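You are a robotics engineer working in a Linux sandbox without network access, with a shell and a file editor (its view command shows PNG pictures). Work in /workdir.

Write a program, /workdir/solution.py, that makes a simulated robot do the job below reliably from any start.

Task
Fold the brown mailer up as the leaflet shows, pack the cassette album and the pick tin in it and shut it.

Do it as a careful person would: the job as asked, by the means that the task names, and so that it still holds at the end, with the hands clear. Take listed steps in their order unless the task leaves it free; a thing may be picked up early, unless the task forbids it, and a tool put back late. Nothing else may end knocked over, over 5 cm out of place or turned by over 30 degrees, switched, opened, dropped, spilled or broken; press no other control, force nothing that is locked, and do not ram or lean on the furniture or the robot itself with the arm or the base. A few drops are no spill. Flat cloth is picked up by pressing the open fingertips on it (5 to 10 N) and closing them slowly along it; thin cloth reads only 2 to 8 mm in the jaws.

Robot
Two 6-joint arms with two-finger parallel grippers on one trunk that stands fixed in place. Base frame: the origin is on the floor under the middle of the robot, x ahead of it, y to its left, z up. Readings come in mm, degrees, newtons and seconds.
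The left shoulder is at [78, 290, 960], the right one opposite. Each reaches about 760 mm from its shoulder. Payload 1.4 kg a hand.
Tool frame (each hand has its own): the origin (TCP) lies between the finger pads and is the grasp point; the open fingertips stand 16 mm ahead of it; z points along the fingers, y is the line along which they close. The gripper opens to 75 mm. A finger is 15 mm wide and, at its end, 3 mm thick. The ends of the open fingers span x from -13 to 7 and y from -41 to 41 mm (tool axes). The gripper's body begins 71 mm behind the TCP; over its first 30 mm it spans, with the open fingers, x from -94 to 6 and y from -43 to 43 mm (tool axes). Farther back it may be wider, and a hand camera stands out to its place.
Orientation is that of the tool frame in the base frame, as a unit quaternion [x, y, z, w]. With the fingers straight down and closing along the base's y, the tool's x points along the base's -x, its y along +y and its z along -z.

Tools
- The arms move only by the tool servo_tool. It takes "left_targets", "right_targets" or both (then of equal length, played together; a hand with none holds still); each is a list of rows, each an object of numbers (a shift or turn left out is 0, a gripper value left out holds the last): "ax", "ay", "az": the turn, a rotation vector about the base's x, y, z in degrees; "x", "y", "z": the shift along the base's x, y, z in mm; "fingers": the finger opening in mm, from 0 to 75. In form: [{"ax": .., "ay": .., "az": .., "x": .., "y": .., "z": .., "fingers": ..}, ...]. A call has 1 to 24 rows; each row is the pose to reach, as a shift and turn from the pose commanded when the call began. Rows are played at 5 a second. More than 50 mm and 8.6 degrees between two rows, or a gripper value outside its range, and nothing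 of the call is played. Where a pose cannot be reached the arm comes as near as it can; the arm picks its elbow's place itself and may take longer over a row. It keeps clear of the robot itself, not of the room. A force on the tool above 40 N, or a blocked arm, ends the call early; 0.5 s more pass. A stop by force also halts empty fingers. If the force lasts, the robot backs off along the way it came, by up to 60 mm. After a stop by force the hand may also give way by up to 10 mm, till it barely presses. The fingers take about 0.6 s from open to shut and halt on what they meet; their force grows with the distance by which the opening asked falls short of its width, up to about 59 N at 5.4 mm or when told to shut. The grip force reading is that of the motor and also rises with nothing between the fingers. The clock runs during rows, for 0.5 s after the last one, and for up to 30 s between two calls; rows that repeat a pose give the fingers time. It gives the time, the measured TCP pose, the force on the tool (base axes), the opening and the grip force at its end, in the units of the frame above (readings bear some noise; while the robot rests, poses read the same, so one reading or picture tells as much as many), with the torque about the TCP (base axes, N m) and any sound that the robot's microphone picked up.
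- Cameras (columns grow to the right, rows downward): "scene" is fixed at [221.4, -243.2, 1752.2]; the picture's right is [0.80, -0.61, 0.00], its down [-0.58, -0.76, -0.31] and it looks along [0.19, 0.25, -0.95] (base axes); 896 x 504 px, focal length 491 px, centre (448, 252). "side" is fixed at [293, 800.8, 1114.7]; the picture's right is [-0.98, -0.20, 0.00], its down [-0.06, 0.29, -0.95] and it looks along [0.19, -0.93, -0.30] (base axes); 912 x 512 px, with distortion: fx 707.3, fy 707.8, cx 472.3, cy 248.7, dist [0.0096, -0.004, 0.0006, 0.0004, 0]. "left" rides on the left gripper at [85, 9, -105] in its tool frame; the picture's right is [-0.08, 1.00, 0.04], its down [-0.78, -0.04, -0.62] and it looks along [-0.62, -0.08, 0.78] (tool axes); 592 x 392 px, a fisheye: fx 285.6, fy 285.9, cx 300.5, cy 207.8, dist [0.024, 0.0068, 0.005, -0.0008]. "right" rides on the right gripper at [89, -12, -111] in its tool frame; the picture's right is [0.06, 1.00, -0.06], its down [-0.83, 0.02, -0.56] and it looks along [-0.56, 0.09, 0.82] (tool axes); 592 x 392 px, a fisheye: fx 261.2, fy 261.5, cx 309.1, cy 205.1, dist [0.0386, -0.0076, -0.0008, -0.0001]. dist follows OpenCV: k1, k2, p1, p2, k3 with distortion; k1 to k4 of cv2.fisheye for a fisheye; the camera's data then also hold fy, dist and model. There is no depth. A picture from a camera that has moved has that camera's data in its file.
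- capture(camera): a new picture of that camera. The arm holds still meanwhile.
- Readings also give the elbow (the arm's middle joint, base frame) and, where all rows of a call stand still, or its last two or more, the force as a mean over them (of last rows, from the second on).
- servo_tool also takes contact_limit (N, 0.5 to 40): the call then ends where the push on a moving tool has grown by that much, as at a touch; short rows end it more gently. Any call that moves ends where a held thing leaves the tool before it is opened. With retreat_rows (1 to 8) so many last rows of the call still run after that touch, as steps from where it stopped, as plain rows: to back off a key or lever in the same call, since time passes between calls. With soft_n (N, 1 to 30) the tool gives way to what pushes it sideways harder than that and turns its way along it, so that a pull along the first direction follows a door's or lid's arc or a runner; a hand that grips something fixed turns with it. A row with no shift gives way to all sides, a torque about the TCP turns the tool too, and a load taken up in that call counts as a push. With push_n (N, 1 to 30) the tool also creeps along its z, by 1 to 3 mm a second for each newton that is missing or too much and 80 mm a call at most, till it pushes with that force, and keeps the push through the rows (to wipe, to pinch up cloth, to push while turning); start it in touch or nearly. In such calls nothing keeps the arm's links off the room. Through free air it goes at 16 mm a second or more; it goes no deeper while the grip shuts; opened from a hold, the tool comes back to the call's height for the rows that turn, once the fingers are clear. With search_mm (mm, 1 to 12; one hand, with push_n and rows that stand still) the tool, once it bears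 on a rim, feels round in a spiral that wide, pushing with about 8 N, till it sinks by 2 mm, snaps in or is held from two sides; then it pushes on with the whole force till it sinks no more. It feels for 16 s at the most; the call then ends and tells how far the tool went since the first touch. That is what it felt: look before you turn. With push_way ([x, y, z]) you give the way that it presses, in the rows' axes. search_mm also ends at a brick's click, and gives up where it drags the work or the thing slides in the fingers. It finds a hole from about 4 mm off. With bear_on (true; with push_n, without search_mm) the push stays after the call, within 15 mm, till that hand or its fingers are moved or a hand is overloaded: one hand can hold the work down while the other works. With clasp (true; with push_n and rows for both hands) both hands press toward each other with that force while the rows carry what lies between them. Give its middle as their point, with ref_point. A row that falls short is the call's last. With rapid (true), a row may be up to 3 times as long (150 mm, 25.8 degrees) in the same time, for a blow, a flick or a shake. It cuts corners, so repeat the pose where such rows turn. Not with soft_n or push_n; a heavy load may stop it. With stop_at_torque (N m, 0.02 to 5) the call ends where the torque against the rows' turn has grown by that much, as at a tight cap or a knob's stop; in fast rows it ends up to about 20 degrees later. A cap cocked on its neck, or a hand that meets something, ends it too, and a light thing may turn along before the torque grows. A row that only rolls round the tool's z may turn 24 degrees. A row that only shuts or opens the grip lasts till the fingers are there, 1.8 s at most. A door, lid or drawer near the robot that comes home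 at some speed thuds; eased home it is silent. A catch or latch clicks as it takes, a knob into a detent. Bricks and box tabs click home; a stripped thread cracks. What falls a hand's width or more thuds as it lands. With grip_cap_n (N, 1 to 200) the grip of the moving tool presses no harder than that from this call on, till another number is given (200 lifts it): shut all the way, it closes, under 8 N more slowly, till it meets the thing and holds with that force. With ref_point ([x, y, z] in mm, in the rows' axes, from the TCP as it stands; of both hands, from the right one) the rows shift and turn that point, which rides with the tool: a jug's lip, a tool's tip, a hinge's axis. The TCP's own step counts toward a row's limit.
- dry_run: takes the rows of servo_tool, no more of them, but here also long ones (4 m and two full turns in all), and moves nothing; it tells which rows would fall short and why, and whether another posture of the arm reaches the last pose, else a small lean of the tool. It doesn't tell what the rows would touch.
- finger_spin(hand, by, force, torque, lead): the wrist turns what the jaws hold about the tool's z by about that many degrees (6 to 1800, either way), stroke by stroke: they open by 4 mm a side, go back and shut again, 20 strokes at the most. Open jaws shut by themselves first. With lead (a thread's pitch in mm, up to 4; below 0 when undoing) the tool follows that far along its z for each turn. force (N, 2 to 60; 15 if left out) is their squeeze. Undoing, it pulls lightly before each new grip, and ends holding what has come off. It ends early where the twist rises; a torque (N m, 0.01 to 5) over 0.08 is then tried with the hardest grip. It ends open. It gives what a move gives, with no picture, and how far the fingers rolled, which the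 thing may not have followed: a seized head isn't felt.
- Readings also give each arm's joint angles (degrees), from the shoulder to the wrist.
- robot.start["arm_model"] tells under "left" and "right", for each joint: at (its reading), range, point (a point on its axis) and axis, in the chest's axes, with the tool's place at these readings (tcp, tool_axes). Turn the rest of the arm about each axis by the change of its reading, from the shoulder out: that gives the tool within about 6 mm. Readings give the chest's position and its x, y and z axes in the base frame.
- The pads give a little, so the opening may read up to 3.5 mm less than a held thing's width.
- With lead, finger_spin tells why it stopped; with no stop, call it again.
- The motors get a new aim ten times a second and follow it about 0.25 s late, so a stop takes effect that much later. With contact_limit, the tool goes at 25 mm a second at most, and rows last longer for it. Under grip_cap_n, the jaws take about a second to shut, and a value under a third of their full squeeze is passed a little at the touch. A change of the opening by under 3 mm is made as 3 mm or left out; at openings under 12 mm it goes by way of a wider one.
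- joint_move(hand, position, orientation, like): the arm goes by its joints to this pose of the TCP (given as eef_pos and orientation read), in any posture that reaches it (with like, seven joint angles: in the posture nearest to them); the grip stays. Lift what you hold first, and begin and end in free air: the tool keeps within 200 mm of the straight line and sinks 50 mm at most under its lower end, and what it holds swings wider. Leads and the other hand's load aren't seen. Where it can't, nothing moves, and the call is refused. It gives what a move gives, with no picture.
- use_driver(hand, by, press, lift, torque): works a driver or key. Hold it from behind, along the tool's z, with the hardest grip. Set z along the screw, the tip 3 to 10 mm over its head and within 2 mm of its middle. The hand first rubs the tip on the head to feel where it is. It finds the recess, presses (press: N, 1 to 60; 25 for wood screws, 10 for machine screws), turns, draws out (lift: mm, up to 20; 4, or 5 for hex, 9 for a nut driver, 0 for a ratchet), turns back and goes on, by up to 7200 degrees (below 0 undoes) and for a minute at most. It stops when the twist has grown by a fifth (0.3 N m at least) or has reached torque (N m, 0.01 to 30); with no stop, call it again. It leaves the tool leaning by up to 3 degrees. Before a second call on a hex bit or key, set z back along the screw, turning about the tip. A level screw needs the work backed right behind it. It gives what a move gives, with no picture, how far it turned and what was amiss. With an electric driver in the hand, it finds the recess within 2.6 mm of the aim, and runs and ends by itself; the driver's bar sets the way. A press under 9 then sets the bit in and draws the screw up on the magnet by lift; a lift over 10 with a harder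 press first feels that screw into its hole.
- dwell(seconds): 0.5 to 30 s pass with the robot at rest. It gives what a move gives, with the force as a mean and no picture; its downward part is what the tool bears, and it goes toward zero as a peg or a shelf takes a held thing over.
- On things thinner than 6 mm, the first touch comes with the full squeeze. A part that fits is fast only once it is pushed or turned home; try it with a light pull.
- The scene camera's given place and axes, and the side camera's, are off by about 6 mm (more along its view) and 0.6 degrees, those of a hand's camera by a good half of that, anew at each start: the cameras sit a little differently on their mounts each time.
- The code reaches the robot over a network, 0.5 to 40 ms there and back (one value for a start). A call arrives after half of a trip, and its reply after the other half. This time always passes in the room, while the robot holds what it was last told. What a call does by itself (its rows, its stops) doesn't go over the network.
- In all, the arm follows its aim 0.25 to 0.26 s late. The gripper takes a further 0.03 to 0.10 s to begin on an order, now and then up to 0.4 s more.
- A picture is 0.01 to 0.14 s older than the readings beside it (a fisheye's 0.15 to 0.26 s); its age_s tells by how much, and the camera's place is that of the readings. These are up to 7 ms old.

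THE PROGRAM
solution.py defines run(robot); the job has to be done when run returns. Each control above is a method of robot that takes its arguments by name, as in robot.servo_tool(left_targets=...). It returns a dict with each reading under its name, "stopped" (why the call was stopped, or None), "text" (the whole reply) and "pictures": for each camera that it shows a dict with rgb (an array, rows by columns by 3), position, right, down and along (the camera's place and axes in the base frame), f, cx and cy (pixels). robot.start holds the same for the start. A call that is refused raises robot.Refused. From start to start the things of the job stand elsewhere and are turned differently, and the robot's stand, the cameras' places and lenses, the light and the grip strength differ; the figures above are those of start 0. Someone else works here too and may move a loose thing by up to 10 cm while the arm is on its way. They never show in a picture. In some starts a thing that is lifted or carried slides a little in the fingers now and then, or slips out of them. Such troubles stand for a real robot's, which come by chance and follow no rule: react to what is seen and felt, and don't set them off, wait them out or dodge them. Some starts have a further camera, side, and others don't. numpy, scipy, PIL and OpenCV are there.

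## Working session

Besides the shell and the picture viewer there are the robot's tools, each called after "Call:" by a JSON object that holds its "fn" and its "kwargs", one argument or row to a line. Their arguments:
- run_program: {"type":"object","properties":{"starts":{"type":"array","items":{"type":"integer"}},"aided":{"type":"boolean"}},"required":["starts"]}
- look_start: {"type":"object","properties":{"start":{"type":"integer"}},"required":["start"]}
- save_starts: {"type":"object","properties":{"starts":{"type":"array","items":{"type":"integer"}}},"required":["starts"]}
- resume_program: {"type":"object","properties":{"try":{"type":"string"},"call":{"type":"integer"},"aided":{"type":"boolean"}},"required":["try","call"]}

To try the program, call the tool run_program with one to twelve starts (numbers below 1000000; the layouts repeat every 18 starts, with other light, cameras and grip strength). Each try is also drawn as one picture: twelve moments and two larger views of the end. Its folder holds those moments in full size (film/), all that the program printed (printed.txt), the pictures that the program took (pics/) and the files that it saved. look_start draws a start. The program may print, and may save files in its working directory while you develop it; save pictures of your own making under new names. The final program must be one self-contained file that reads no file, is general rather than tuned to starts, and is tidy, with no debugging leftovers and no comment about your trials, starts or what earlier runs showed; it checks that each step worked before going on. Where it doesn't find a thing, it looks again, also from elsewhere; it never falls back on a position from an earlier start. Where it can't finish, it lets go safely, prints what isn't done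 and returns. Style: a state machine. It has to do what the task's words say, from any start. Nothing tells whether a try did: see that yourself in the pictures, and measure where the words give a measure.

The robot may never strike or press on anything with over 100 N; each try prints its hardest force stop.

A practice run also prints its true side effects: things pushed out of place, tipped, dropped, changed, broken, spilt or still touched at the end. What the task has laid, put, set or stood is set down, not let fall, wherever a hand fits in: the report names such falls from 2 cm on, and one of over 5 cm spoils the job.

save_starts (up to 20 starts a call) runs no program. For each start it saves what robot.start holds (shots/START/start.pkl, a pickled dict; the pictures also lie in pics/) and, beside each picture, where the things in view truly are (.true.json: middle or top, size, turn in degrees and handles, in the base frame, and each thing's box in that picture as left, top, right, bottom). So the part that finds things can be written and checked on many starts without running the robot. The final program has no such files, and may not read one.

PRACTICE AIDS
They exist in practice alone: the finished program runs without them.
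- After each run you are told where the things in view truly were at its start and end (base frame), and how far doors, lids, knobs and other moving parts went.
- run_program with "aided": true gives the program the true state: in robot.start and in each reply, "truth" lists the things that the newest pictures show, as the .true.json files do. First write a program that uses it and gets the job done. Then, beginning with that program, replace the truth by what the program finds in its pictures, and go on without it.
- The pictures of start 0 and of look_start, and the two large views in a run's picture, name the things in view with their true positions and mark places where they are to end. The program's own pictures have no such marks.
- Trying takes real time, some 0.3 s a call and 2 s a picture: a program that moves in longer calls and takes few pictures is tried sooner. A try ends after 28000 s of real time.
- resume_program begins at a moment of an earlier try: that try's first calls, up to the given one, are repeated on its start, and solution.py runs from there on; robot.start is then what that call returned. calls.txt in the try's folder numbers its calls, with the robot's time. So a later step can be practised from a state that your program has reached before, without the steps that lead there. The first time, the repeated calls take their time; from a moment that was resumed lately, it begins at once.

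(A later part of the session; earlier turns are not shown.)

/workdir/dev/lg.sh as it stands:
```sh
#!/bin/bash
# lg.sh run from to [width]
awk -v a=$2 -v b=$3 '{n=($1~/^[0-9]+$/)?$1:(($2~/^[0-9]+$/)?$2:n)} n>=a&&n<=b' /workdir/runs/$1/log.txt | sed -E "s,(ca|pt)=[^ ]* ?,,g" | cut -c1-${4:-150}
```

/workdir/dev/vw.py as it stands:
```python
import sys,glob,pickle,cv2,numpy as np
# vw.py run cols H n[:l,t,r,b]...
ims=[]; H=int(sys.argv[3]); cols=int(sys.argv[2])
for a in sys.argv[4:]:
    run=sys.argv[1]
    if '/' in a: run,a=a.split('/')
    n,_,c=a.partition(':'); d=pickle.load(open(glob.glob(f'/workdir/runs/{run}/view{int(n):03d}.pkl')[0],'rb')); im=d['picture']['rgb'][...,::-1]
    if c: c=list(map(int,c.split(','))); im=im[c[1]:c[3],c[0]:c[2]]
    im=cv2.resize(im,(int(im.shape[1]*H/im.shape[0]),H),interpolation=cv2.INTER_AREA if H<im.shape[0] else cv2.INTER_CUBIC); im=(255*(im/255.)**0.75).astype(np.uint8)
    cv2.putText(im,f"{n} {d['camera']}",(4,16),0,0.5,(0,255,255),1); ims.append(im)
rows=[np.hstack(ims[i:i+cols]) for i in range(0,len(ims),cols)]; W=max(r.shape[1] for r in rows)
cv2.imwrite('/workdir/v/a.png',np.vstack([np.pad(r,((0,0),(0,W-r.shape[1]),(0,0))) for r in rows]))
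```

```bash
cd /workdir && cat src/d_motion.py; dev/lg.sh 103_start41 325 375 190
```

```text
# ---------------------------------------------------------------- moving

TIP = np.array([2.0, 0, 15.5])      # between the fingertips, in the tool's axes
NARROW, WIDE = 3, 75                # finger openings
ROW_KEYS = ("x", "y", "z", "ax", "ay", "az", "fingers")


def pointing(ahead=0, inward=0, roll=0):
    """Axes of the left tool. It points down, leaning ahead (u) and inward (-v) by these angles. At roll 0 the
    fingers close along v with the camera in front; at roll 90 they close along u with the camera outside."""
    return rot("y", -ahead) @ rot("x", -inward) @ rot("z", -roll) @ np.diag([-1.0, 1, -1])


class Way:
    """A waypoint in the mailer's axes, written for the left hand; the right hand takes its mirror image.
    `finger` (-1, 1) puts that fingertip, not the middle, at the point; `force` is what the hand presses with."""

    def __init__(self, point, axes, opening=NARROW, finger=0, force=(0, 0, 0)):
        self.axes, self.opening, self.force = axes, opening, np.array(force, float)
        self.contact = TIP + [0, finger * opening / 2, 0]
        self.tip = np.array(point, float) + axes @ (TIP - self.contact)

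    def shifted(self, u=0, v=0, z=0):
        return Way(self.tip + [u, v, z], self.axes, self.opening)

    def back(self, distance):
        return self.shifted(*(-distance * self.axes[:, 2]))

    def pressing(self, u=0, v=0, z=0):
        return Way(self.tip, self.axes, self.opening, force=(u, v, z))


def route_length(ways):
    return np.linalg.norm(np.diff([way.tip for way in ways], axis=0), axis=1).sum()


def mirror(hand):
    return np.diag([1.0, SIDE[hand], 1])


class Arms:
    """Plays waypoints on the arms, making up for their errors, their softness and their friction."""

    def __init__(self, robot, belief):
        self.robot, self.belief, self.readings = robot, belief, robot.start
        self.sent, self.aim, self.bend, self.lead, self.opening = {}, {}, {}, {}, {}
        self.halted, self.clicks = False, 0
        self.held = dict.fromkeys(HANDS)        # what each hand holds
        for hand in HANDS:
            self.start_afresh(hand)

    def start_afresh(self, hand):
        self.sent[hand] = self.aim[hand] = self.joints(hand)
        self.bend[hand] = self.lead[hand] = np.zeros(6)
        self.opening[hand] = float(np.clip(self.gap(hand), 0, WIDE))

    def command(self, hand):
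        return self.aim[hand] + self.lead[hand] + self.bend[hand]

    def joints(self, hand):
        axes = Rotation.from_quat(self.readings[hand + "_orientation"]).as_matrix()
        return inverse(SIDE[hand], np.array(self.readings[hand + "_eef_pos"]), axes)[0]

    def mailer_axes(self, hand):
        x, y, yaw = self.belief["place"]
        return np.array([x, y, self.belief["table"]]), rot("z", yaw) @ mirror(hand)

    def from_room(self, hand, point, axes):
        origin, mailer = self.mailer_axes(hand)
        return (point - origin) @ mailer, mailer.T @ axes @ mirror(hand)

    def tip(self, hand):
        """Where the fingertips and the tool's axes are, in the mailer's axes."""
        tcp, axes = true_pose(hand, self.joints(hand), self.belief.values)
        return self.from_room(hand, tcp + axes @ TIP, axes)

    def gap(self, hand):
        return self.readings[hand + "_finger_gap"]

    def force(self, hand):
        force = self.readings.get(hand + "_mean force", self.readings[hand + "_wrist_force"])
        return np.array(force) @ self.mailer_axes(hand)[1]

    def solve(self, hand, way):
        origin, mailer = self.mailer_axes(hand)
        tcp = origin + mailer @ (way.tip - way.axes @ TIP)
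        return readings_for(hand, tcp, mailer @ way.axes @ mirror(hand), self.belief.values)

    def margin(self, hand, ways):
        return min(self.solve(hand, way)[1] for way in ways)

    def balls(self, hand, way):
        return hand_balls(hand, self.solve(hand, way)[0], way.opening, self.belief.values)

    def crowding(self, hand, ways, obstacles, load):
        """How badly a route comes near these points, the other hand and the ends of the arm's reach."""
        side, other, values, total = SIDE[hand], OTHER[hand], self.belief.values, 0
        middles, sizes = hand_balls(other, self.joints(other), self.opening[other], values)
        obstacles, sizes = np.vstack([middles, obstacles]), np.pad(sizes + 10, (0, len(obstacles)))
        postures = [self.solve(hand, way)[0] for way in ways]
        for start, end, first, last in zip(ways, ways[1:], postures, postures[1:]):
            length = np.linalg.norm(end.tip - start.tip) + np.abs(last - first).max()
            count = int(length / 20) + 1
            for share in (np.arange(count) + 0.5) / count:
                q, margin = between(side, first, last, share)
                balls = hand_balls(hand, q, start.opening + share * (end.opening - start.opening), values, load)
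                room = min(room_between(*balls, obstacles, sizes) - 20, 10 * (margin - 3), beam_clearance(side, q))
                total += length / count * (1 + min(room, 0) ** 2 / 10)
        return total

    def stretch(self, hand, way):
        """The straight stretch from the present aim to a waypoint: its length, its turn, and a function along it."""
        side, first, last = SIDE[hand], self.aim[hand], self.solve(hand, way)[0]
        torques = levers(side, last, mirror(hand) @ way.contact) @ self.mailer_axes(hand)[1] @ way.force
        bends = self.bend[hand], np.degrees(torques / STIFFNESS)
        openings = self.opening[hand], way.opening
        poses = [forward(side, first + share * (last - first))[:2] for share in np.linspace(0, 1, 5)]
        swing = 4 * max(np.linalg.norm(turn_vector(a[1].T @ b[1])) for a, b in zip(poses, poses[1:]))

        def advance(share):
            q = between(side, first, last, share)[0]
            self.lead[hand] = np.clip(self.lead[hand] + 2 * (q - self.aim[hand]), -FRICTION_LAG, FRICTION_LAG)
            self.aim[hand], self.bend[hand] = q, bends[0] + share * (bends[1] - bends[0])
            self.opening[hand] = openings[0] + share * (openings[1] - openings[0])
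            return self.command(hand), self.opening[hand]

        length = max(np.linalg.norm(poses[-1][0] - poses[0][0]), 3 * np.abs(bends[1] - bends[0]).max(),
                     abs(openings[1] - openings[0]) / 2)
        return length, swing + np.linalg.norm(bends[1] - bends[0]), advance

    def move(self, paths, step=35, hold=0):
        """Goes through each hand's waypoints, by `step` mm a row at most, then stands for `hold` rows."""
        rows = {hand: [] for hand in paths}
        for i in range(max(map(len, paths.values()))):
            stretches = {hand: self.stretch(hand, path[min(i, len(path) - 1)]) for hand, path in paths.items()}
            count = int(max(max(length / step, swing / 6.5) for length, swing, _ in stretches.values())) + 1
            for hand, (_, _, advance) in stretches.items():
                rows[hand] += [advance((k + 1) / count) for k in range(count)]
        rows = {hand: row + row[-1:] * hold for hand, row in rows.items()}
        while any(rows.values()):
            lead_in = (1 / 3, 2 / 3) if self.halted else ()
            rows = {hand: [(self.sent[hand] + share * (row[0][0] - self.sent[hand]), row[0][1]) for share in lead_in] + row
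                    for hand, row in rows.items()}
            played = max(self.play({hand: row[:24] for hand, row in rows.items()}), len(lead_in) + 1)
            rows = {hand: row[played + self.halted:] if len(row) > played + hold * self.halted else [] for hand, row in rows.items()}

    def settle(self, hand):
        """Takes the pose of the free, resting arm for the one that it was sent to, so that the next move makes up the rest."""
        self.aim[hand] = self.joints(hand)
        self.sent[hand] = self.aim[hand] + self.lead[hand]

    def grip(self, hand, opening, force=200):
        self.opening[hand] = opening
        self.play({hand: [(self.command(hand), opening)] * 3}, grip_cap_n=force)
        return self.gap(hand)

    def play(self, rows, **options):
        """Plays rows of joint angles and openings in one call. Gives how many of them were played."""
        targets, count, before = {}, len(next(iter(rows.values()))), dict(self.sent)
        for hand in HANDS:
            start, start_axes = forward(SIDE[hand], self.sent[hand])[:2]
            for q, opening in rows.get(hand, [(self.command(hand), 0)] * count * self.halted):
                tcp, axes = forward(SIDE[hand], q)[:2]
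                numbers = [*(tcp - start), *turn_vector(axes @ start_axes.T)] + [min(max(opening, 0), WIDE)] * (hand in rows)
                targets.setdefault(hand + "_targets", []).append(dict(zip(ROW_KEYS, map(float, numbers))))
                self.sent[hand] = q
        try:
            self.readings = self.robot.servo_tool(**targets, **options)
        except self.robot.Refused as refusal:
            self.sent = before
            raise Failed(f"a move was refused: {refusal}")
        stop, short = self.readings["stopped"], re.search(r"out of reach.*?row (\d+)", self.readings["text"])
        self.halted = bool(stop or short)
        self.clicks += (self.readings.get("heard") or "").count("click")
        if stop:
            self.sent = {hand: self.joints(hand) for hand in HANDS}
            if "left the tool" in stop and not any(self.held[hand] in THINGS for hand in rows):
                return int(re.search(r"row (\d+)", stop + " row 24")[1])
            for hand in rows:
                self.start_afresh(hand)
            raise Failed(f"a move was stopped: {stop}")
        if short:
            self.sent.update({hand: self.joints(hand) + self.lead[hand] + self.bend[hand] for hand in rows})
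            return int(short[1])
        return count
325 SEE 59 e(4 1 0)  |  |  2s
325 STATE FOLD_WING right t=675
326 travel r(4 200 110) g60 e(4 0 0) F(2 0 0)  
327 travel l(-69 44 68) g36 e(-2 -1 0) F(-1 0 1)  
328 hold_front l(-64 46 29) g36 e(2 1 2) F(0 0 1)  
330 hold_front l(-64 48 27) g2 e(2 2 -1) F(1 -1 10)  bm=[410,0,747]-93/0 
333 SEE 49 e(2 0 0)  | F:89 |  1s
334 travel r(93 151 120) g12 e(2 1 1) F(-1 0 0)  
335 fold_wing r(62 87 102) g61 e(-2 0 -3) F(0 3 0)  bm=[411,2,747]-92/0 rlw=93 L=1
336 fold_wing r(59 65 100) g13 e(2 5 -4) F(-1 5 1)  bm=[413,5,747]-90/0 rlw=153 L=5
337 fold_wing r(13 159 133) g62 e(-1 0 -1) F(2 0 0)  rlw=68
340 VIS 44 e(2 -1 0) rlw:83/68 | rlw:83 L:-0 |  4s
340 STATE FOLD_WING left t=705
341 let_go l(-62 48 29) g2 e(3 0 2) F(-1 0 0)  bm=[414,5,748]-91/0 
343 let_go l(-55 80 77) g32 e(6 -1 3) F(0 0 -1)  bm=[414,4,747]-91/0 
344 travel l(3 200 112) g60 e(3 0 2) F(0 0 0)  L=-1
345 travel r(-70 44 66) g36 e(-5 -2 -1) F(0 0 1)  
346 hold_front r(-63 46 27) g36 e(2 1 -1) F(0 0 1)  
348 hold_front r(-64 47 26) g2 e(1 1 -2) F(2 -1 7)  bm=[415,5,748]-91/0 
351 VIS 46 e(2 -1 0) rlw:83/68 | F:89 |  2s
352 travel l(90 150 119) g12 e(-1 0 0) F(-1 0 0)  bm=[415,5,747]-91/0 
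353 fold_wing l(79 92 107) g60 e(15 4 1) F(5 7 2)  bm=[414,3,750]-91/2 L=12 F=91 llw=26
354 fold_wing l(69 63 106) g13 e(12 3 2) F(2 10 2)  bm=[415,0,750]-92/2 B=91 L=13 llw=16
355 fold_wing l(14 159 134) g61 e(0 0 -1) F(2 0 0)  bm=[409,4,747]-88/0 F=89 llw=10
358 VIS 39 e(3 0 0) rlw:81/68 | llw:7 L:4 |  6s
358 STATE FOLD_WING left t=740
359 travel l(91 145 119) g13 e(0 -2 0) F(-2 0 0)  bm=[409,4,747]-89/0 
360 fold_wing l(80 92 108) g58 e(15 5 2) F(5 7 2)  bm=[410,3,749]-89/2 F=91 llw=27
361 fold_wing l(72 66 106) g14 e(15 6 3) F(2 9 2)  bm=[411,1,749]-91/1 llw=18
362 fold_wing l(17 160 134) g59 e(2 2 0) F(1 0 0)  bm=[407,3,747]-89/0 F=90 llw=11
365 VIS 43 e(3 -1 1) rlw:79/68 | llw:9 L:4 |  6s
365 STATE FOLD_WING left t=758
366 travel l(92 146 118) g13 e(1 2 -1) F(-2 0 0)  bm=[408,3,747]-89/0 
367 fold_wing l(79 92 109) g56 e(14 5 4) F(6 7 1)  bm=[408,3,748]-89/1 llw=25
368 fold_wing l(72 66 107) g13 e(15 6 3) F(3 10 2)  bm=[410,-1,748]-91/0 L=14 llw=18
369 fold_wing l(16 158 134) g56 e(-1 1 0) F(2 0 0)  bm=[406,2,747]-89/0 llw=11
372 SEE 43 e(3 0 1)  | llw:9 L:6 |  6s
372 STATE FOLD_WING right t=778
373 let_go r(-66 46 27) g2 e(0 -2 2) F(-1 1 1)  bm=[407,2,747]-89/0
375 let_go r(-61 79 72) g32 e(5 -1 1) F(0 0 -1)  
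```

```bash
cd /workdir && for d in runs/09[36]_* runs/103_*; do echo "$(basename $d) $(grep -E '^[0-9]+ fold_wing' $d/log.txt | awk '{k=NR%3; if(k==1){printf " | %s ", substr($3,1,1)}; w=""; for(i=1;i<=NF;i++){ if($i~/^(llw|rlw|L)=/) w=w" "$i}; if(k==1) printf "%s %s %s%s;", $7,$8,$9,w; else printf "%s;", w}' | sed -E 's/[lr]lw=//g' | cut -c1-230)"; done; diff <(sed -n '/def fold_wing/,/def bend_tuck/p' /tmp/src_096/e_job.py) <(sed -n '/def fold_wing/,/def bend_tuck/p' src/e_job.py)
```

```text
093_start10  | r e(-2 -4 1) 99 L=0; 161 L=2; 87 L=-1; | l e(0 -4 1) 104 L=0; 160 L=4; 85 L=-1;
093_start14  | r e(-3 -1 0) 97 L=1; 162 L=4; 88; | l e(-3 -2 -1) 104; 162 L=4; 86;
093_start17  | r e(-4 -3 -2) 99 L=0; 163 L=3; 87; | l e(-1 -3 1) 103; 163 L=4; 86 87;
093_start4  | r e(-2 -6 1) 103 L=0; 162 L=4; 86; | l e(-3 -2 0) 99; 161 L=4; 86;
093_start5  | r e(-2 0 -2) 95 L=1; 158 L=4; 77; | l e(0 0 -2) L=1 94; L=4 158; 84;
093_start8  | r e(-3 -3 1) 99 L=0; 161 L=3; 86 L=-1; | l e(0 -4 0) 104 L=0; 163 L=2; 88 L=0;
096_start18  | r e(-1 -3 0) 99 L=0; 161 L=3; 88 L=0; | l e(-3 -2 -3) 103; 161 L=4; 85;
096_start19  | r e(0 -3 3) 31 L=-16; 24 L=2;; | r e(0 -6 0) 46 L=-13; 26 L=3; 35; | r e(-3 -6 2) 46 L=-9; 25 L=2; 35; | r e(-1 -7 1) 46 L=-9; 23 L=3; 34; | r e(-2 -5 3) 46 L=-9; 24 L=2; 34;
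096_start20  | r e(-2 -3 0) 101 L=0; 163 L=3; 86; | l e(-1 0 -1) 99; L=4 163; 87;
096_start21  | r e(-2 -3 -2) L=1 98; L=4 162; L=0 85; | l e(-1 -2 -1) 103; 162 L=3; 86;
096_start24 
096_start25  | r e(-2 -4 2) L=-1 99; L=3 164; L=-1 88; | l e(-4 -3 -2) 104 L=0; 162 L=3; 87;
096_start27  | r e(1 -2 -1) 97 L=0; 162 L=3; 88 L=-2; | l e(-5 -5 -3) 104 L=0; 162 L=4; 86 87;
096_start29  | r e(-2 -4 1) 99 L=0; 158 L=4; 84 L=-2; | l e(-3 -2 -1) L=0 100; L=4 163; 86;
096_start30  | r e(-5 -3 1) 98 L=0; 158 L=3; 84; | l e(-2 -3 0) 102; 158 L=5; 82;
096_start31  | r e(-3 -5 0) 34 L=1; 24 L=3; 26 L=1; | r e(-3 -4 3) 34; 24 L=3; 26 L=1; | r e(-2 -5 1) 34; 23 L=2; 25 L=1; | r e(-5 -5 1) 34; 24 L=3; 25 L=1; | r e(-3 -4 0) 101 L=0; 164 L=4; 87;
096_start33  | r e(-3 -2 1) 99 L=0; 160 L=3; 86; | l e(-1 0 -1) 99; 160 L=4; 86;
096_start34  | r e(0 -3 1) 99 L=0; 161 L=4; 87; | l e(-3 -1 -2) 100 L=0; 164 L=3; 88;
103_start37  | r e(-3 -4 1) 101 L=0; 162 L=3; 85; | l e(0 -1 -1) 98 L=0; 161 L=2; 88;
103_start38  | r e(0 0 -3) L=1 94; L=4 161; 85; | l e(-3 0 -4) 98 L=0; 162 L=4; 86;
103_start40  | r e(-2 -2 2) L=0 98; L=4 162; L=0 86; | l e(-3 -2 -1) 101; 161 L=4; 85;
103_start41  | r e(-2 0 -3) 93 L=1; 153 L=5; 68; | l e(15 4 1) L=12 26; L=13 16; 10; | l e(15 5 2) 27; 18; 11; | l e(14 5 4) 25; L=14 18; 11; | r e(-4 -4 0) 103 L=3; 159 L=4; 88; | l e(12 2 2) L=14 22; 17; 11; | l e(14 5 2) L=13 24; L=14 18; 
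103_start42  | r e(-4 -1 0) 96 L=0; 159 L=3; 85; | l e(16 2 4) L=13 25; 16; 10; | l e(16 4 3) 25; 18; 10; | l e(15 4 4) L=14 24; 19; 10; | l e(14 3 7) L=15 19; 18; 10; | l e(14 3 4) 21; 20; 10;
103_start44  | r e(-3 -1 -3) 95 L=1; 160 L=4; 85 L=0; | l e(-1 -2 -2) 99; 160 L=3; 86;
103_start45  | r e(-2 -4 0) 101 L=0; 162 L=3; 85 L=0; | l e(-3 -2 -2) 102; 162 L=4; 88 L=0;
103_start46  | r e(-3 -3 -1) 99 L=0; 163 L=3; 86 L=-1; | l e(1 0 -3) 96 L=1; 163 L=3; 88 L=0;
103_start48 
103_start49  | r e(-3 -2 -1) 100 L=0; 164 L=3; 87; | l e(-3 -2 0) 101; 161 L=3; 87;
103_start50 
103_start53  | r e(-4 -2 -1) 97 L=1; 159 L=4; 86; | l e(0 1 0) 94 L=1; 159 L=4; 85;
4a5
>         start, deeper = min(self.belief["lid"], 0), 3 * min(self.tries[State.FOLD_WING, (hand,)], 3)
7,8c8,10
<             point, panel = self.on("left wing", (b + 1.85 * h, a + 0.83 * h - np.interp(wing, (55, 95), (23, 28)), -clear), (90, lid, wing))
<             axes, back = pointing(6, 58, 90), self.on("lid", (b + 1.85 * h, 0, 0), (90, lid))[0]
---
>             spot, lid = (b + 1.85 * h, a + 0.83 * h - np.interp(wing, (75, 115), (26 + deeper, 28)), -clear), start + lid
>             point, panel = self.on("left wing", spot, (90, lid, wing))
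>             axes, back = pointing(6, 58, 90), self.on("lid", (spot[0], 0, 0), (90, lid))[0]
11,14c13,16
<         first = at(0, lid=min(self.belief["lid"], 0), clear=18)
<         if self.belief[hand + " wing"] < 45:
<             self.travel(hand, first.shifted(v=30, z=15), 120)
<             self.arms.move({hand: [first, at(15, lid=6), at(35, lid=10), at(55, 10, 1, 7), at(75, 30, 2), at(95, 30, 3)]}, 10, hold=2)
---
>         first = at(0, lid=0, clear=18)
>         if self.belief[hand + " wing"] < 55:
>             self.travel(hand, first.shifted(v=36, z=15), 120)
>             self.arms.move({hand: [first, at(15, lid=5), at(35, lid=8), at(55, 10, 1, 5), at(75, 30, 2), at(95, 30, 3)]}, 10, hold=2)
16,17c18,19
<             self.travel(hand, at(75, 30).back(60), 120)
<             self.arms.move({hand: [at(75, 30, 2), at(95, 30, 3)]}, 10, hold=2)
---
>             self.travel(hand, at(55, 30).back(60), 120)
>             self.arms.move({hand: [at(55, 30), at(75, 30, 2), at(95, 30, 3)]}, 10, hold=2)
19,20c21,23
<         self.arms.move({hand: [at(135, 15), at(105, 34), at(75, 34), at(75, 34).back(55)]}, 12, hold=5)
<         self.check({hand + " wing": (86, 4), "lid": (2, 4)})
---
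>         clear = at(75, 34).back(55)
>         self.arms.move({hand: [at(135, 15), at(105, 34), at(75, 34), clear, clear.shifted(u=-50, v=15)]}, 12, hold=5)
>         self.check({hand + " wing": (86, 4), "lid": (start / 2 + 2, 4)})
```

```bash
cd /workdir && sed -n 1,110p src/b_model.py
```

```text
# ---------------------------------------------------------------- the mailer
# Its own axes: u from the front wall toward the lid, v to the left, z up from the table.

CARD = 3.0
RIM = 6.6
CUT, SLOT, BEND, CREASE, UNSEEN = range(5)      # kinds of line; a bend is a folded crease seen from outside


class Panel:
    """A panel of the flat blank. Its outline begins and ends on its crease."""

    def __init__(self, parent, outline, bare=()):
        self.parent = parent
        self.outline = np.array(outline, float)
        self.bare = bare
        along = unit(self.outline[-1] - self.outline[0])
        away = self.outline.mean(0) - self.outline[0]
        self.out = np.append(unit(away - along * (away @ along)), 0)
        self.axis = np.cross(self.out, UP)
        self.pivot = np.append((self.outline[0] + self.outline[-1]) / 2, CARD / 2)


def cut_blank(size):
    """The panels of a blank with this half length, half width and wall height."""
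    a, b, h = size
    ear, top, wing = a - 3.3, b + h - 1, a - 11
    ear_end, lid_end, rim, end = ear + 0.92 * b, top + 2 * b - 5, a + h + RIM, a + 2 * h + 2.5
    flap = 0.83 * h
    tuck = [(lid_end, wing - 2), (lid_end + 0.6 * flap, wing - 2), (lid_end + 0.88 * flap, wing - 7.5),
            (lid_end + flap, wing - 20)]
    panels = {
        "base": Panel(None, [(-b, a), (b, a), (b, -a), (-b, -a)], (0, 1, 2)),
        "front": Panel("base", [(-b, ear), (-top, ear), (-top, 12), (-top, -12), (-top, -ear), (-b, -ear)], (0, 2, 4)),
        "back": Panel("base", [(b, ear), (top, ear), (top, -ear), (b, -ear)], (0, 1, 2)),
        "lid": Panel("back", [(top, wing), (lid_end, wing), (lid_end, -wing), (top, -wing)], (0, 1, 2)),
        "tuck": Panel("lid", tuck + [(u, -v) for u, v in tuck[::-1]]),
    }
    ear_shape = np.array([(b + 3, ear), (b + 3, ear_end - 4), (b + 7, ear_end), (b + 0.68 * h, ear_end),
                          (top - 3.5, ear + 0.55 * b), (top - 2, ear)])
    wing_shape = np.array([(top + 3, wing), (top + 0.1 * h, wing + 0.26 * flap), (top + 0.25 * h, wing + 0.54 * flap),
                           (top + 0.49 * h, wing + 0.79 * flap), (top + 0.83 * h, wing + flap),
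                           (lid_end - 0.45 * h, wing + flap), (lid_end - 0.14 * h, wing)])
    outer_shape = np.array([(-b - 1.5, a), (-b - 1.5, a + h), (b + 1.5, a + h), (b + 1.5, a)])
    rim_shape = np.array([(2.5 - b, a + h), (2.5 - b, rim), (b - 2.5, rim), (b - 2.5, a + h)])
    inner_shape = np.array([(2.5 - b, rim), (5 - b, end), (12 - 0.52 * b, end), (0.52 * b - 12, end),
                            (b - 5, end), (b - 2.5, rim)])
    for hand, s in SIDE.items():
        panels[hand + " front ear"] = Panel("front", ear_shape * [-1, s])
        panels[hand + " back ear"] = Panel("back", ear_shape * [1, s])
        panels[hand + " wing"] = Panel("lid", wing_shape * [1, s])
        panels[hand + " outer"] = Panel("base", outer_shape * [1, s], (1,))
        panels[hand + " rim"] = Panel(hand + " outer", rim_shape * [1, s], (0, 1, 2))
        panels[hand + " inner"] = Panel(hand + " rim", inner_shape * [1, s], (1, 3))
    return panels


USUAL_SIZE = np.array([96.0, 59.0, 57.5])
USUAL_BLANK = cut_blank(USUAL_SIZE)
FOLDS = list(USUAL_BLANK)[1:]

# The creases that move together, and the angles that they pass through as the mailer is folded.
COURSES = {("back",): [0, 95], ("front",): [0, 100], ("lid",): [-42, 92], ("tuck",): [-8, 100]}
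for side in HANDS:
    COURSES[side + " outer", side + " rim", side + " inner"] = [
        (0, 0, 0), (2, 45, 2), (46, 42, 0), (52, 57, 58), (62, 70, 85), (90, 80, 99)]
    COURSES.update({(f"{side} {name}",): [-10, 100] for name in ("back ear", "front ear", "wing")})


def place_panels(values):
    """The panels, and for each the turn and shift that take it from the flat blank into the room."""
    panels = cut_blank(values["size"])
    places = {"base": (rot("z", values["place"][2]), np.append(values["place"][:2], values["table"]))}
    for name in FOLDS:
        panel = panels[name]
        axes, origin = places[panel.parent]
        folded = axes @ turn(panel.axis * values[name])
        places[name] = (folded, origin + (axes - folded) @ panel.pivot)
    return panels, places


def mailer_lines(values):
    """Points along the mailer's lines: place, outward way, face normal, kind and panel."""
    panels, places = place_panels(values)
    a, b, _ = values["size"]
    points, outward, normals, kinds, owners = [], [], [], [], []
    for number, (name, panel) in enumerate(panels.items()):
        corners, usual = panel.outline, USUAL_BLANK[name].outline
        lines = [(corners[i], corners[i + 1], CUT, np.hypot(*(usual[i] - usual[i + 1])) // 7)
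                 for i in range(len(corners) - 1) if i not in panel.bare]
        if panel.parent:
            lines += [(corners[-1], corners[0], kind, np.hypot(*(usual[0] - usual[-1])) // 10) for kind in (CREASE, BEND)]
        else:
            lines += [(np.array([u - 9, v]), np.array([u + 9, v]), SLOT, 4)
                      for u in (-0.52 * b, 0.52 * b) for v in (RIM - a, a - RIM)]
        axes, origin = places[name]
        for start, end, kind, count in lines:
            count = int(count)
            way = end - start
            out = np.array([way[1], -way[0]]) / np.hypot(*way)
            out *= np.sign(out @ (start - corners.mean(0)))
            flat = start + np.outer((np.arange(count) + 0.5) / max(count, 1), way)
            ways = axes @ turn(-panel.axis * values[name] / 2) if kind == BEND else axes
            points.append(origin + flat @ axes[:, :2].T + (axes - ways * (kind == BEND))[:, 2] * CARD / 2)
            outward += [axes[:, :2] @ out] * count
            normals += [axes[:, 2]] * count
            kinds += [UNSEEN if kind == BEND and values[name] < 35 else kind] * count
            owners += [number] * count
    return np.vstack(points), np.array(outward), np.array(normals), np.array(kinds), np.array(owners)
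```

```bash
cd /workdir && dev/lg.sh 103_start46 325 375 190; echo; dev/lg.sh 103_start50 286 390 170
```

```text
326 SEE 36 e(0 1 1)  | F:89 |  1s
327 travel l(80 155 123) g13 e(-2 0 -1) F(-2 0 1)  
328 fold_wing l(54 90 109) g62 e(1 0 -3) F(1 3 0)  llw=96 L=1
329 fold_wing l(50 61 108) g14 e(3 1 -2) F(-1 2 1)  bm=[429,-13,739]-91/0 llw=163 L=3
330 fold_wing l(5 161 138) g64 e(3 0 -3) F(2 0 0)  llw=88 L=0
333 SEE 27 e(0 2 1)  | llw:85 L:-0 |  3s
333 STATE BEND_TUCK left t=748
334 travel l(49 72 217) g50 e(0 -4 1) F(-2 0 -1)  
335 bend_tuck l(38 55 180) g24 e(1 3 -3) F(3 0 0)  L=3
337 bend_tuck l(64 55 160) g2 e(3 3 -1) F(-3 6 3)  B=86 rbe=89 L=-10 T=96
338 bend_tuck l(7 85 197) g39 e(2 3 -3) F(1 -1 0)  bm=[429,-13,739]-91/1 F=90 B=89 rbe=90 L=-1 T=50
341 VIS 24 e(1 1 0) T:63/50 | T:63 L:-2 |  14s
341 STATE SHUT_LID left t=765
342 let_go r(-57 51 29) g2 e(2 0 1) F(-2 1 9)  bm=[429,-13,739]-91/0 F=89
344 let_go r(-56 88 70) g32 e(2 2 0) F(1 0 -1)  
345 travel r(3 202 110) g60 e(3 2 0) F(-2 0 0)  
348 VIS 48 e(-1 0 0) T:64/50 |  |  1s
349 travel l(56 5 194) g60 e(-1 5 -5) F(2 -1 0)  L=-2 T=46
350 shut_lid l(38 1 133) g34 e(14 1 5) F(1 1 8)  bm=[425,-17,739]-88/0 B=90 L=-3 T=41
351 shut_lid l(-11 -3 82) g34 e(10 -3 15) F(-3 0 9)  bm=[441,-19,739]-91/0 rlw=88 L=58
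352 shut_lid l(-25 -8 79) g67 e(22 -8 8) F(1 0 5)  bm=[447,-23,739]-90/0 B=91 L=66 T=-21
353 press_home l(-36 -6 61) g67 e(12 -6 6) F(2 -1 5)  bm=[442,-22,739]-90/0 llw=89 rlw=89 L=82 T=-37
354 press_home l(-34 -7 72) g67 e(14 -7 9) F(1 -1 2)  bm=[441,-22,739]-90/0 llw=88 rlw=88 L=75 T=-26
355 unpin l(-26 -11 137) g66 e(8 -4 5) F(0 0 -1)  bm=[443,-24,739]-90/0 L=48 T=-6
356 travel l(-2 200 112) g60 e(-2 0 2) F(0 0 1)  
358 THING tin (397 -89 762 -91 0 62 40 16) fit 0.31 -0.00 e(-51 -66 -89) tilt 0
361 SEE 40 e(-3 1 0)  | L:89 T:90 |  4s
361 STATE DONE t=817
362 travel l(-143 439 189) g73 e(2 -1 2) F(-1 0 0)  
363 travel r(-150 398 189) g75 e(2 -3 1) F(-2 -1 0)  
OK The mailer is folded, packed and shut.
END bm=[443,-24,739]-90/0 lfe=90 liw=99 lwt=80 low=90 riw=99 F=89 lbe=90 llw=88 B=91 row=90 rfe=90 rwt=80 rbe=90 rlw=88 L=48 T=-6

286 let_go r(-60 50 33) g2 e(1 -1 1) F(1 -1 0)  bm=[399,-3,748]-92/0
288 let_go r(-56 82 77) g32 e(4 -2 1) F(0 0 -1)  
289 travel r(2 199 112) g60 e(2 -1 2) F(-1 0 0)  
290 travel l(-27 360 95) g51 e(-1 1 -2) F(0 0 0)  
291 THING cassette (391 355 746 1 0 111 17 69) fit 0.56 0.75 e(7 0 0) tilt 0
292 pick_up l(-22 358 44) g51 e(0 -1 0) F(-1 0 1)  
294 pick_up l(-19 358 55) g16 e(3 0 1) F(1 0 -1)  
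294 STATE PACK cassette left t=637
   !! 295 stopped in row 17 (left hand): the held thing left the tool; the commanded pose is now the
295 travel l(-44 179 124) g0 e(-57 179 68) F(2 -1 1)  
FAIL While trying to pack the cassette: a move was stopped: stopped in row 17 (left hand): the held thing left the tool; the commanded pose is now the measured one
295 STATE RECOVER t=642
297 let_go l(-44 179 125) g0 e(1 0 1) F(-1 2 0)  
299 let_go l(-68 174 165) g32 e(0 0 2) F(0 0 -1)  
300 let_go r(3 202 112) g60 e(0 2 0) F(-2 -2 0)  
302 let_go r(-4 225 150) g72 e(0 1 0) F(0 -1 -1)  
303 travel l(2 201 111) g60 e(2 1 1) F(-2 0 0)  
304 travel r(-3 199 109) g60 e(-3 -1 -1) F(0 0 1)  
307 SEE 71 e(3 -1 1)  | F:88 B:90 lfe:90 lbe:90 low:90 lwt:80 liw:99 rfe:90 rbe:90 rlw:17 row:90 rwt:80 riw:99 |  5s
307 STATE FIND_THINGS t=657
308 travel l(-134 423 185) g73 e(-1 2 0) F(-2 -1 -1)  
309 travel r(-110 422 186) g73 e(3 3 0) F(-1 -1 0)  
313 travel l(-79 189 175) g73 e(-1 -3 -1) F(-1 0 0)  
314 travel r(-68 185 172) g73 e(1 -3 -4) F(0 0 1)  
317 THING cassette (405 94 748 -1 0 121 16 59) fit 1.65 1.35 e(14 -96 64) tilt 90
317 STATE PICK_UP cassette t=674
318 travel l(1 202 109) g59 e(1 2 -1) F(-1 0 0)  
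319 travel r(0 203 113) g59 e(0 3 3) F(-2 0 0)  
320 travel l(-5 97 87) g50 e(-4 -1 1) F(0 0 1)  bm=[401,-3,757]-92/9
321 THING cassette (414 94 748 -1 0 121 17 65) fit 0.33 0.05 e(23 -96 64) tilt 90
FAIL While trying to pick up the cassette: the cassette is not where it should be
321 STATE RECOVER t=691
322 let_go l(-5 97 87) g50 e(0 0 0) F(-2 1 0)  
324 let_go l(-3 96 132) g62 e(2 -1 0) F(0 0 -1)  bm=[402,-3,755]-93/7
325 let_go r(2 202 114) g59 e(2 -1 1) F(-2 0 1)  
327 let_go r(-6 223 151) g71 e(0 -2 -1) F(0 0 -1)  
328 travel l(-1 199 110) g59 e(-1 -1 0) F(0 0 0)  bm=[402,-3,748]-93/0
329 travel r(-5 197 110) g60 e(-5 -3 0) F(0 0 0)  
332 SEE 66 e(3 0 0)  | F:88 B:90 lfe:90 lbe:90 low:90 lwt:80 liw:99 rfe:90 rbe:90 rlw:17 row:90 rwt:80 riw:99 |  4s
332 STATE FIND_THINGS t=706
333 travel l(-79 399 158) g75 e(6 0 2) F(1 1 0)  
334 travel r(-43 403 160) g75 e(3 3 4) F(0 0 -1)  
338 travel l(-149 417 184) g75 e(-3 2 -1) F(-1 -1 0)  
339 travel r(-105 423 183) g75 e(0 0 -3) F(-1 -1 0)  
342 THING cassette (409 97 744 -1 0 119 16 61) fit 1.64 1.57 e(18 -93 64) tilt 90
342 STATE PICK_UP cassette t=722
343 travel l(0 199 111) g60 e(0 -1 1) F(-1 0 0)  
344 travel r(2 195 110) g60 e(2 -5 0) F(-2 0 0)  
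345 travel l(-1 97 82) g51 e(0 -2 -3) F(0 0 0)  bm=[405,-2,759]-94/11
346 THING cassette (392 95 744 0 0 114 16 63) fit 0.17 0.30 e(1 -95 65) tilt 90
347 pick_up l(-4 91 39) g51 e(15 -6 2) F(0 0 2)  bm=[411,-3,775]-94/27
349 pick_up l(-5 98 52) g9 e(3 3 4) F(-1 1 -4)  bm=[415,-5,781]-89/26 lwt=81 liw=100
349 STATE PACK cassette left t=746
   !! 351 stopped in row 6 (left hand): the force on the tool passed its limit at 42 N (the readings
351 travel l(49 8 103) g38 e(32 8 52) F(16 7 36)  bm=[349,15,801]166/31 lwt=82 liw=99 F=90 L=-16 T=38
FAIL While trying to pack the cassette: a move was stopped: stopped in row 6 (left hand): the force on the tool passed its limit at 42 N (the readings are from after the 
351 STATE RECOVER t=754
353 recover l(28 20 127) g33 e(2 13 5) F(9 3 6)  bm=[337,24,815]173/39 L=2
354 let_go r(6 194 109) g60 e(3 -1 0) F(-1 0 -1)  
356 let_go r(1 216 148) g72 e(2 0 0) F(0 0 -1)  
357 travel r(-1 199 109) g60 e(-1 -1 -1) F(0 0 1)  
FAIL While trying to get clear of the mailer and look at it: the mailer is not to be made out
360 STATE RECOVER t=764
362 recover l(4 25 152) g29 e(0 8 6) F(6 2 8)  bm=[323,27,829]180/47 B=90 L=-1 T=37
363 let_go r(-2 199 109) g60 e(0 0 0) F(0 0 0)  
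365 let_go r(-6 223 148) g72 e(2 1 1) F(0 0 -1)  
366 travel r(-103 423 187) g75 e(2 0 1) F(-1 0 -1)  
FAIL While trying to get clear of the mailer and look at it: the mailer is not to be made out
369 STATE RECOVER t=804
371 recover l(-22 24 173) g24 e(-1 3 4) F(3 1 6)  bm=[308,28,840]-177/53 L=-2
372 let_go r(-103 423 187) g75 e(0 0 0) F(1 0 0)  bm=[309,28,840]-177/53
374 let_go r(-104 422 231) g75 e(-1 -1 -1) F(0 0 -1)  bm=[309,28,840]-178/53
375 travel r(-69 195 174) g75 e(-2 4 -1) F(1 1 1)  bm=[309,28,840]-177/53 rlw=52 L=0 T=51
FAIL While trying to get clear of the mailer and look at it: the mailer is not to be made out
378 STATE RECOVER t=845
380 recover l(-48 21 189) g19 e(-2 2 -1) F(4 1 2)  bm=[294,27,848]-175/59 lwt=81 rlw=72 L=2 T=56
381 let_go r(-73 198 174) g75 e(-1 1 0) F(-1 2 1)  rlw=73 L=1
   ?? 383 ['right hand out of reach, approached as far as the arm can: row 5 (row 5: the arm would meet the other arm; short by 3.0 mm and 0.0 degrees)']
383 let_go r(-84 197 216) g75 e(4 -2 0) F(1 0 -1)  bm=[295,26,849]-176/60 T=39
384 travel r(-45 399 155) g75 e(1 -2 -1) F(-1 0 0)  bm=[296,26,849]-177/60 L=0
FAIL While trying to get clear of the mailer and look at it: the mailer is not to be made out
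387 STATE RECOVER t=886
389 travel l(-33 98 50) g9 e(-15 1 -2) F(-3 0 9)  bm=[379,-4,765]-92/17 B=88 L=-10 T=67
390 set_down l(-26 96 42) g10 e(-7 -1 5) F(-6 1 13)  bm=[387,-8,759]-93/11 B=86 L=-18 T=83
```

```bash
cd /workdir && python3 dev/vw.py 103_start46 3 392 339 340 341:330,40,700,300 359 360 361:330,40,700,300 && cp v/a.png v/b.png; python3 dev/vw.py 103_start50 3 392 315 316 317:250,20,620,280 321 340 346; grep -o "ca=[^ ]*" runs/103_start50/log.txt | tail -4
```

```text
ca=[384,355,783]1/0
ca=[387,355,793]0/1
ca=[391,190,755]-65/90
ca=[391,190,755]-65/90
```

View /workdir/v/b.png

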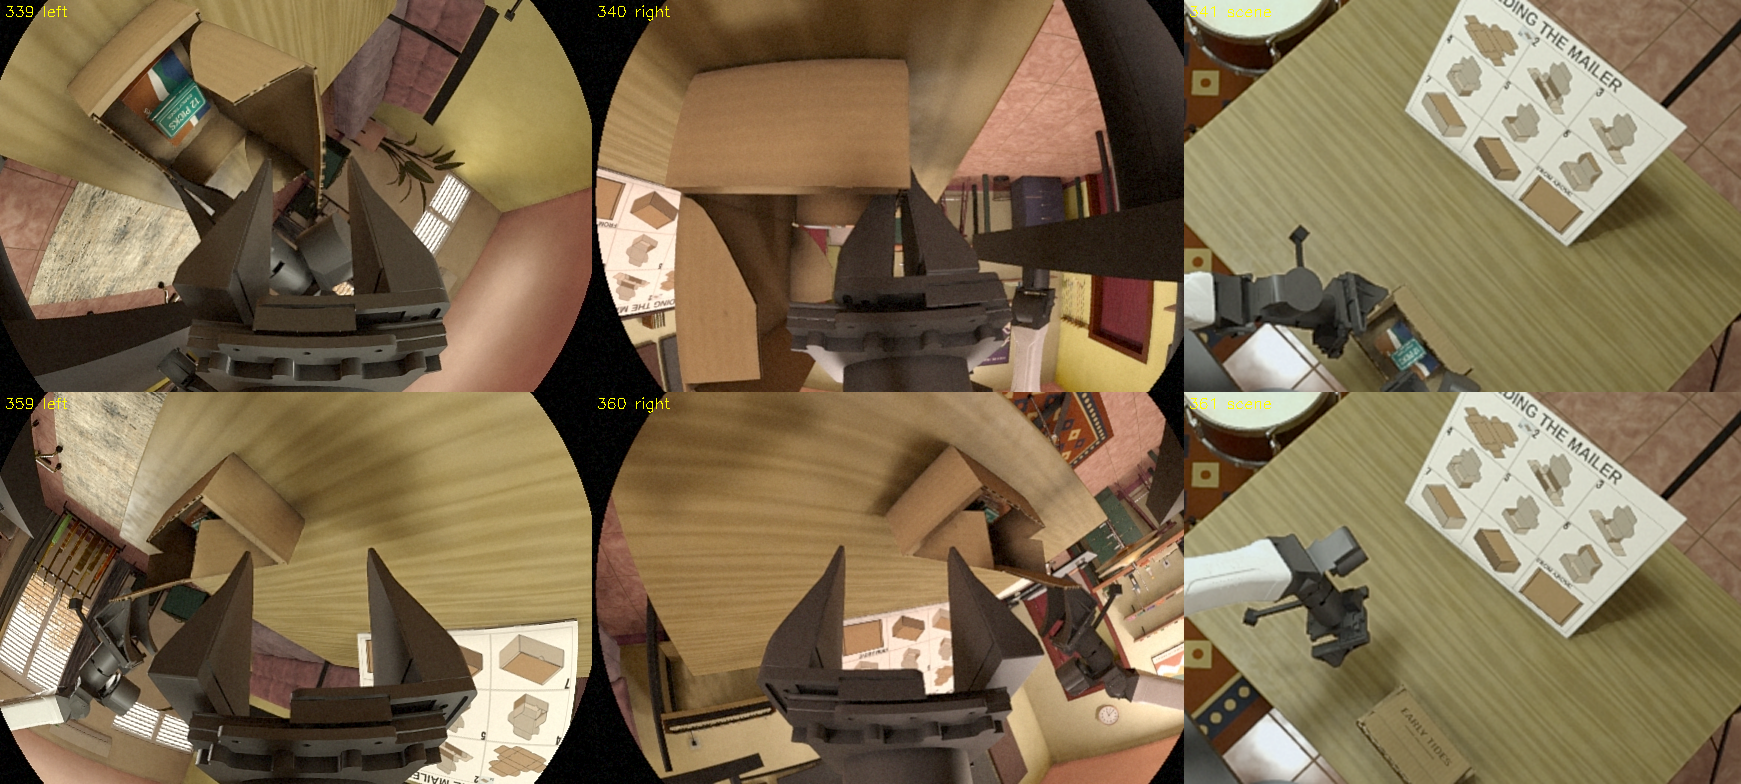

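View /workdir/v/a.png

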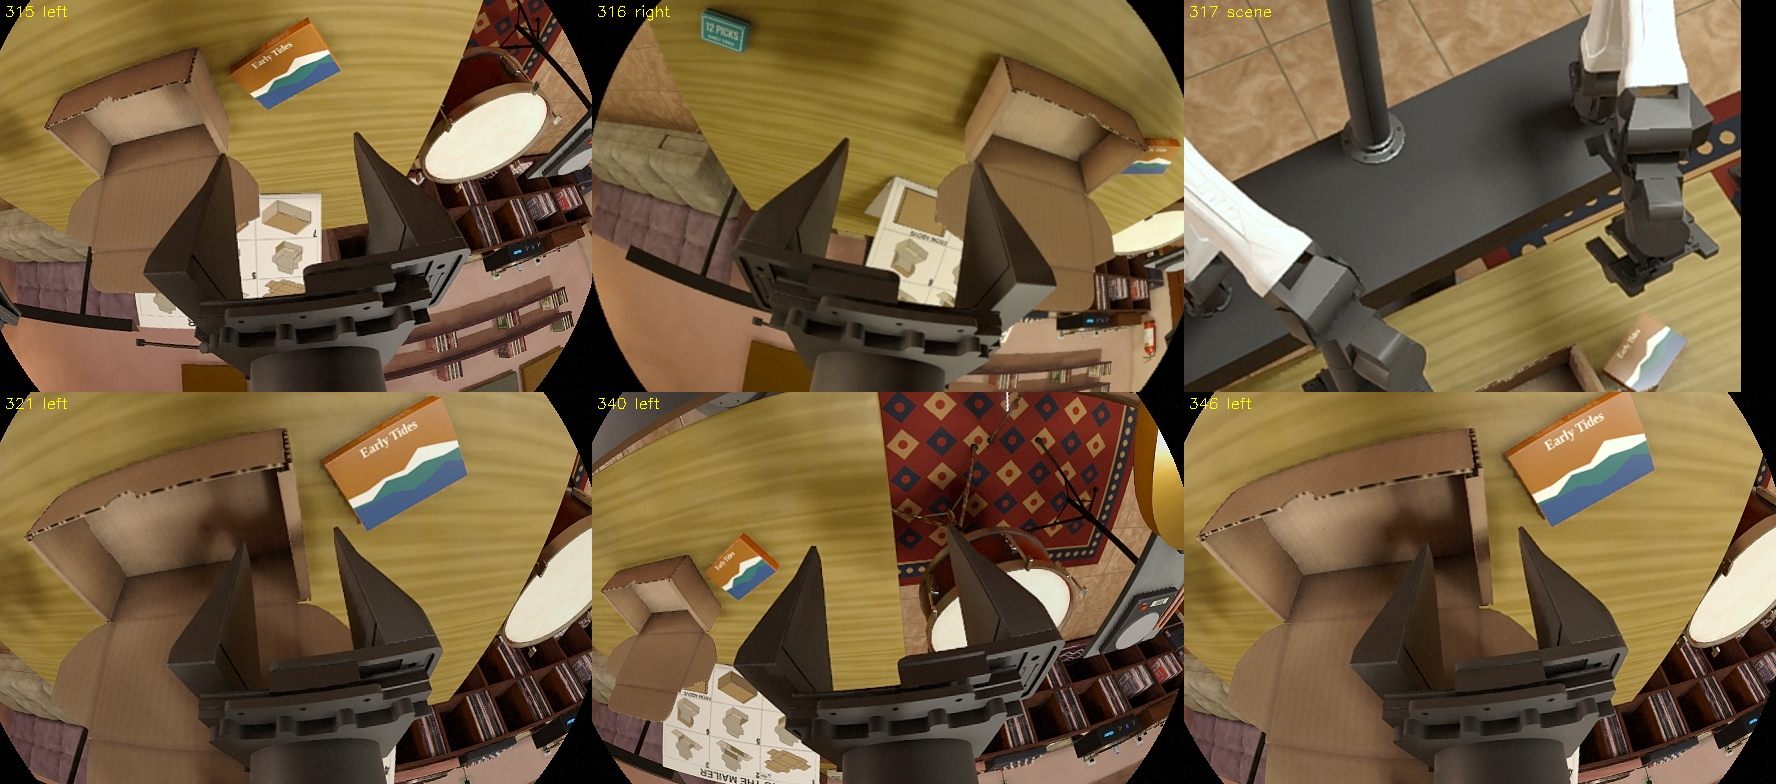

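```bash
cd /workdir && cat dev/rc.py; cat dev/clr.py | head -30; sed -n 110,173p src/b_model.py; cat dev/bads.py; ls dev
```

```text
"""re-runs a recorded check (runs >= 093)"""
import os; os.environ['OPENBLAS_NUM_THREADS']='1'
from dev.trk import *
cv2.setNumThreads(1)
K={'front':'F','back':'B','lid':'L','tuck':'T',**{f'{h} {n}':h[0]+k for h in HANDS for n,k in(('front ear','fe'),('back ear','be'),('wing','lw'),('outer','ow'),('rim','wt'),('inner','iw'))}}
def setup(run,n):
    run='/workdir/runs/'+run; j=Job(Fake()); B=j.belief
    B.values,B.cov,folds,slide,j.locked,j.held=pickle.load(open(f'{run}/pre{n:03d}.pkl','rb'))
    ds={d['camera']:d for d in(pickle.load(open(f'{run}/view{k:03d}.pkl','rb')) for k in(n-2,n-1,n))}
    A=ds['scene']['arms']; j.arms.joints=lambda h:A[h][0]; j.arms.gap=lambda h:A[h][1]
    j.views={c:j.view_of(c,d['picture']) for c,d in ds.items()}; j.take=j.views.get; j.T=ds['scene']['truth']
    j.ds=ds
    j.post=pickle.load(open(f'{run}/cp{n:03d}.pkl','rb'))[2][0]
    return j,folds,slide
def bad(j): return ' '.join(f"{K[f]}={j.belief[f]:.0f}({j.T[K[f]]['now']:.0f})" for f in FOLDS if K[f] in j.T and abs(j.belief[f]-j.T[K[f]]['now'])>(12 if 'ear' in f or 'wing' in f else 9))
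def pic(j,H=380): sheet([draw(v,j.belief,None,H) for v in j.views.values()],2)
def allchecks(pat): return [(f.split('/')[-2],int(f[-7:-4])) for f in sorted(glob.glob(f'/workdir/runs/{pat}*/pre*.pkl'))]
"""offline clearance tool: from dev.clr import *"""
import glob,json,pickle,copy,sys
exec(''.join(open(f).read() for f in sorted(glob.glob('/workdir/src/[a-z]_*.py'))))
np.set_printoptions(precision=1,suppress=True,linewidth=200)
class Fake:
    class Refused(Exception): pass
    start=pickle.load(open('/workdir/shots/0/start.pkl','rb'))
def job(place=(375,0,0),size=(96,59,57.5),table=740):
    j=Job(Fake()); B=j.belief; B.set('place',place,0); B.set('size',size,0); B.set('table',table,0)
    for h in HANDS: B.values[h+' joints'][:]=0
    return j
def truth(n):
    T={}
    for f in glob.glob(f'/workdir/shots/{n}/pics/*.true.json'):
        for t in json.load(open(f))['things']: T[t['name'].replace('brown mailer ','')]=t
    return T
_C={}
def cloud(op):
    op=round(op)
    if op in _C: return _C[op]
    P=[];S=[]
    for s in (0,4,8,13,19,26,34,43,52,61,70,78):
        w=np.interp(s,[0,10,50,65,78],[4,13,45,62,94]); t=np.interp(s,[0,50,80],[3,18,18])
        for x in np.linspace(-w,6.5,2+int(w/10)):
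            for y in(-op/2-t,-op/2,op/2,op/2+t): P.append((x,y,15.5-s)); S.append(s)
    for x in np.linspace(-94,10,10):
        for y in np.linspace(-45,45,9):
            for z in(-70,-85,-101):
                if z==-70 or abs(y)>44 or x in(-94,10): P.append((x,y,z)); S.append(100)
    for z in np.arange(-200,-100,14):
    return np.vstack(points), np.array(outward), np.array(normals), np.array(kinds), np.array(owners)


def hidden_by_mailer(values, eye, points):
    """Which points have a panel between them and the eye."""
    panels, places = place_panels(values)
    hidden = np.zeros(len(points), bool)
    for name, panel in panels.items():
        axes, origin = places[name]
        start, way = (points - origin) @ axes, unit(eye - points) @ axes
        depth = CARD / 2 - start[:, 2]
        distance = depth / (way[:, 2] + 1e-9)
        hit = (start + way * distance[:, None])[:, None, :2] - panel.outline
        sides = unit(np.roll(panel.outline, -1, 0) - panel.outline)
        inside = hit[..., 0] * sides[:, 1] - hit[..., 1] * sides[:, 0]
        hidden |= (distance > 0) & (np.abs(depth) > 1) & ((inside.min(1) > -1) | (inside.max(1) < 1))
    return hidden


# ---------------------------------------------------------------- the things to pack
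# Each is a block: x, y, the height that it rests on, its turn, its roll about its length (0 or 90), and its three sizes.

THINGS = {"cassette": (110.0, 17, 70), "tin": (60.0, 40, 16)}      # usual length, width and height
ORANGE, TEAL, DARK = range(3)


def block_frame(block):
    """A block's middle, and its three half axes as rows."""
    axes = Rotation.from_euler("ZX", block[..., 3:5], degrees=True).as_matrix()
    halves = np.swapaxes(axes, -1, -2) * block[..., 5:, None] / 2
    return block[..., None, :3] + UP * np.abs(halves).sum(-2, keepdims=True), halves


def block_extent(block):
    """Length, width and height as it lies."""
    return block[[5, 7, 6] if block[4] else [5, 6, 7]]


def stands(block):
    return block_extent(block)[2] > block_extent(block)[1]


def block_edges(name):
    """Points along the edges, in half axes: place, the way along the edge, and the normals of its two faces."""
    rows = []
    for k, length in enumerate(THINGS[name]):
        along, one, other = np.roll(np.eye(3), -k, 0)
        rows += [(share * along + s * one + t * other, along, s * one, t * other)
                 for share in np.linspace(-0.7, 0.7, int(length / 20) + 2) for s in (-1, 1) for t in (-1, 1)]
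    return np.swapaxes(rows, 0, 1)


def block_points(name, block):
    middle, halves = block_frame(block)
    return middle + block_edges(name)[0] @ halves


def block_spots(name):
    """Spots on the faces, in half axes: place, normal and colour. The cassette is orange, with dark waves below."""
    spots = [(np.roll([s, i, j], k), np.roll([s, 0, 0], k))
             for k in range(3) for s in (-1, 1) for i in (-0.7, 0, 0.7) for j in (-0.7, 0, 0.7)]
    points, normals = np.swapaxes(spots, 0, 1)
    waves = (normals[:, 1] != 0) & (points[:, 2] < 0)
    return points, normals, TEAL if name == "tin" else np.where(waves, DARK, ORANGE)
from dev.rc import *
for run,n in (('096_start19',87),('096_start19',102),('096_start19',113),('096_start30',322),('096_start30',394),('096_start30',411),('096_start30',420),('096_start31',371),('093_start17',57),('093_start8',362),('093_start5',419)):
    j,f,s=setup(run,n); t=time.process_time()
    try: fit=j.check(f,s)
    except Failed: fit=-99
    print(run,n,round(fit),bad(j),f'{time.process_time()-t:.0f}s')
armarm.pkl
bads.py
build.sh
clr.py
ds.py
e1.py
e2.py
e3.py
ed.py
feas.py
fitk.py
fitkin.py
harness.py
last.sh
lg.sh
lgt.sh
lib0.py
mk.sh
mont.py
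mv.py
rall.py
rc.py
rect.py
replay.py
scan2.py
scanev.py
smoke.py
sum.py
t1.py
t10.py
t11.py
t12.py
t2.py
t3.py
t4.py
t5.py
t6.py
t7.py
t8.py
t9.py
th.py
ths.py
trk.py
vis0.py
vw.py
```

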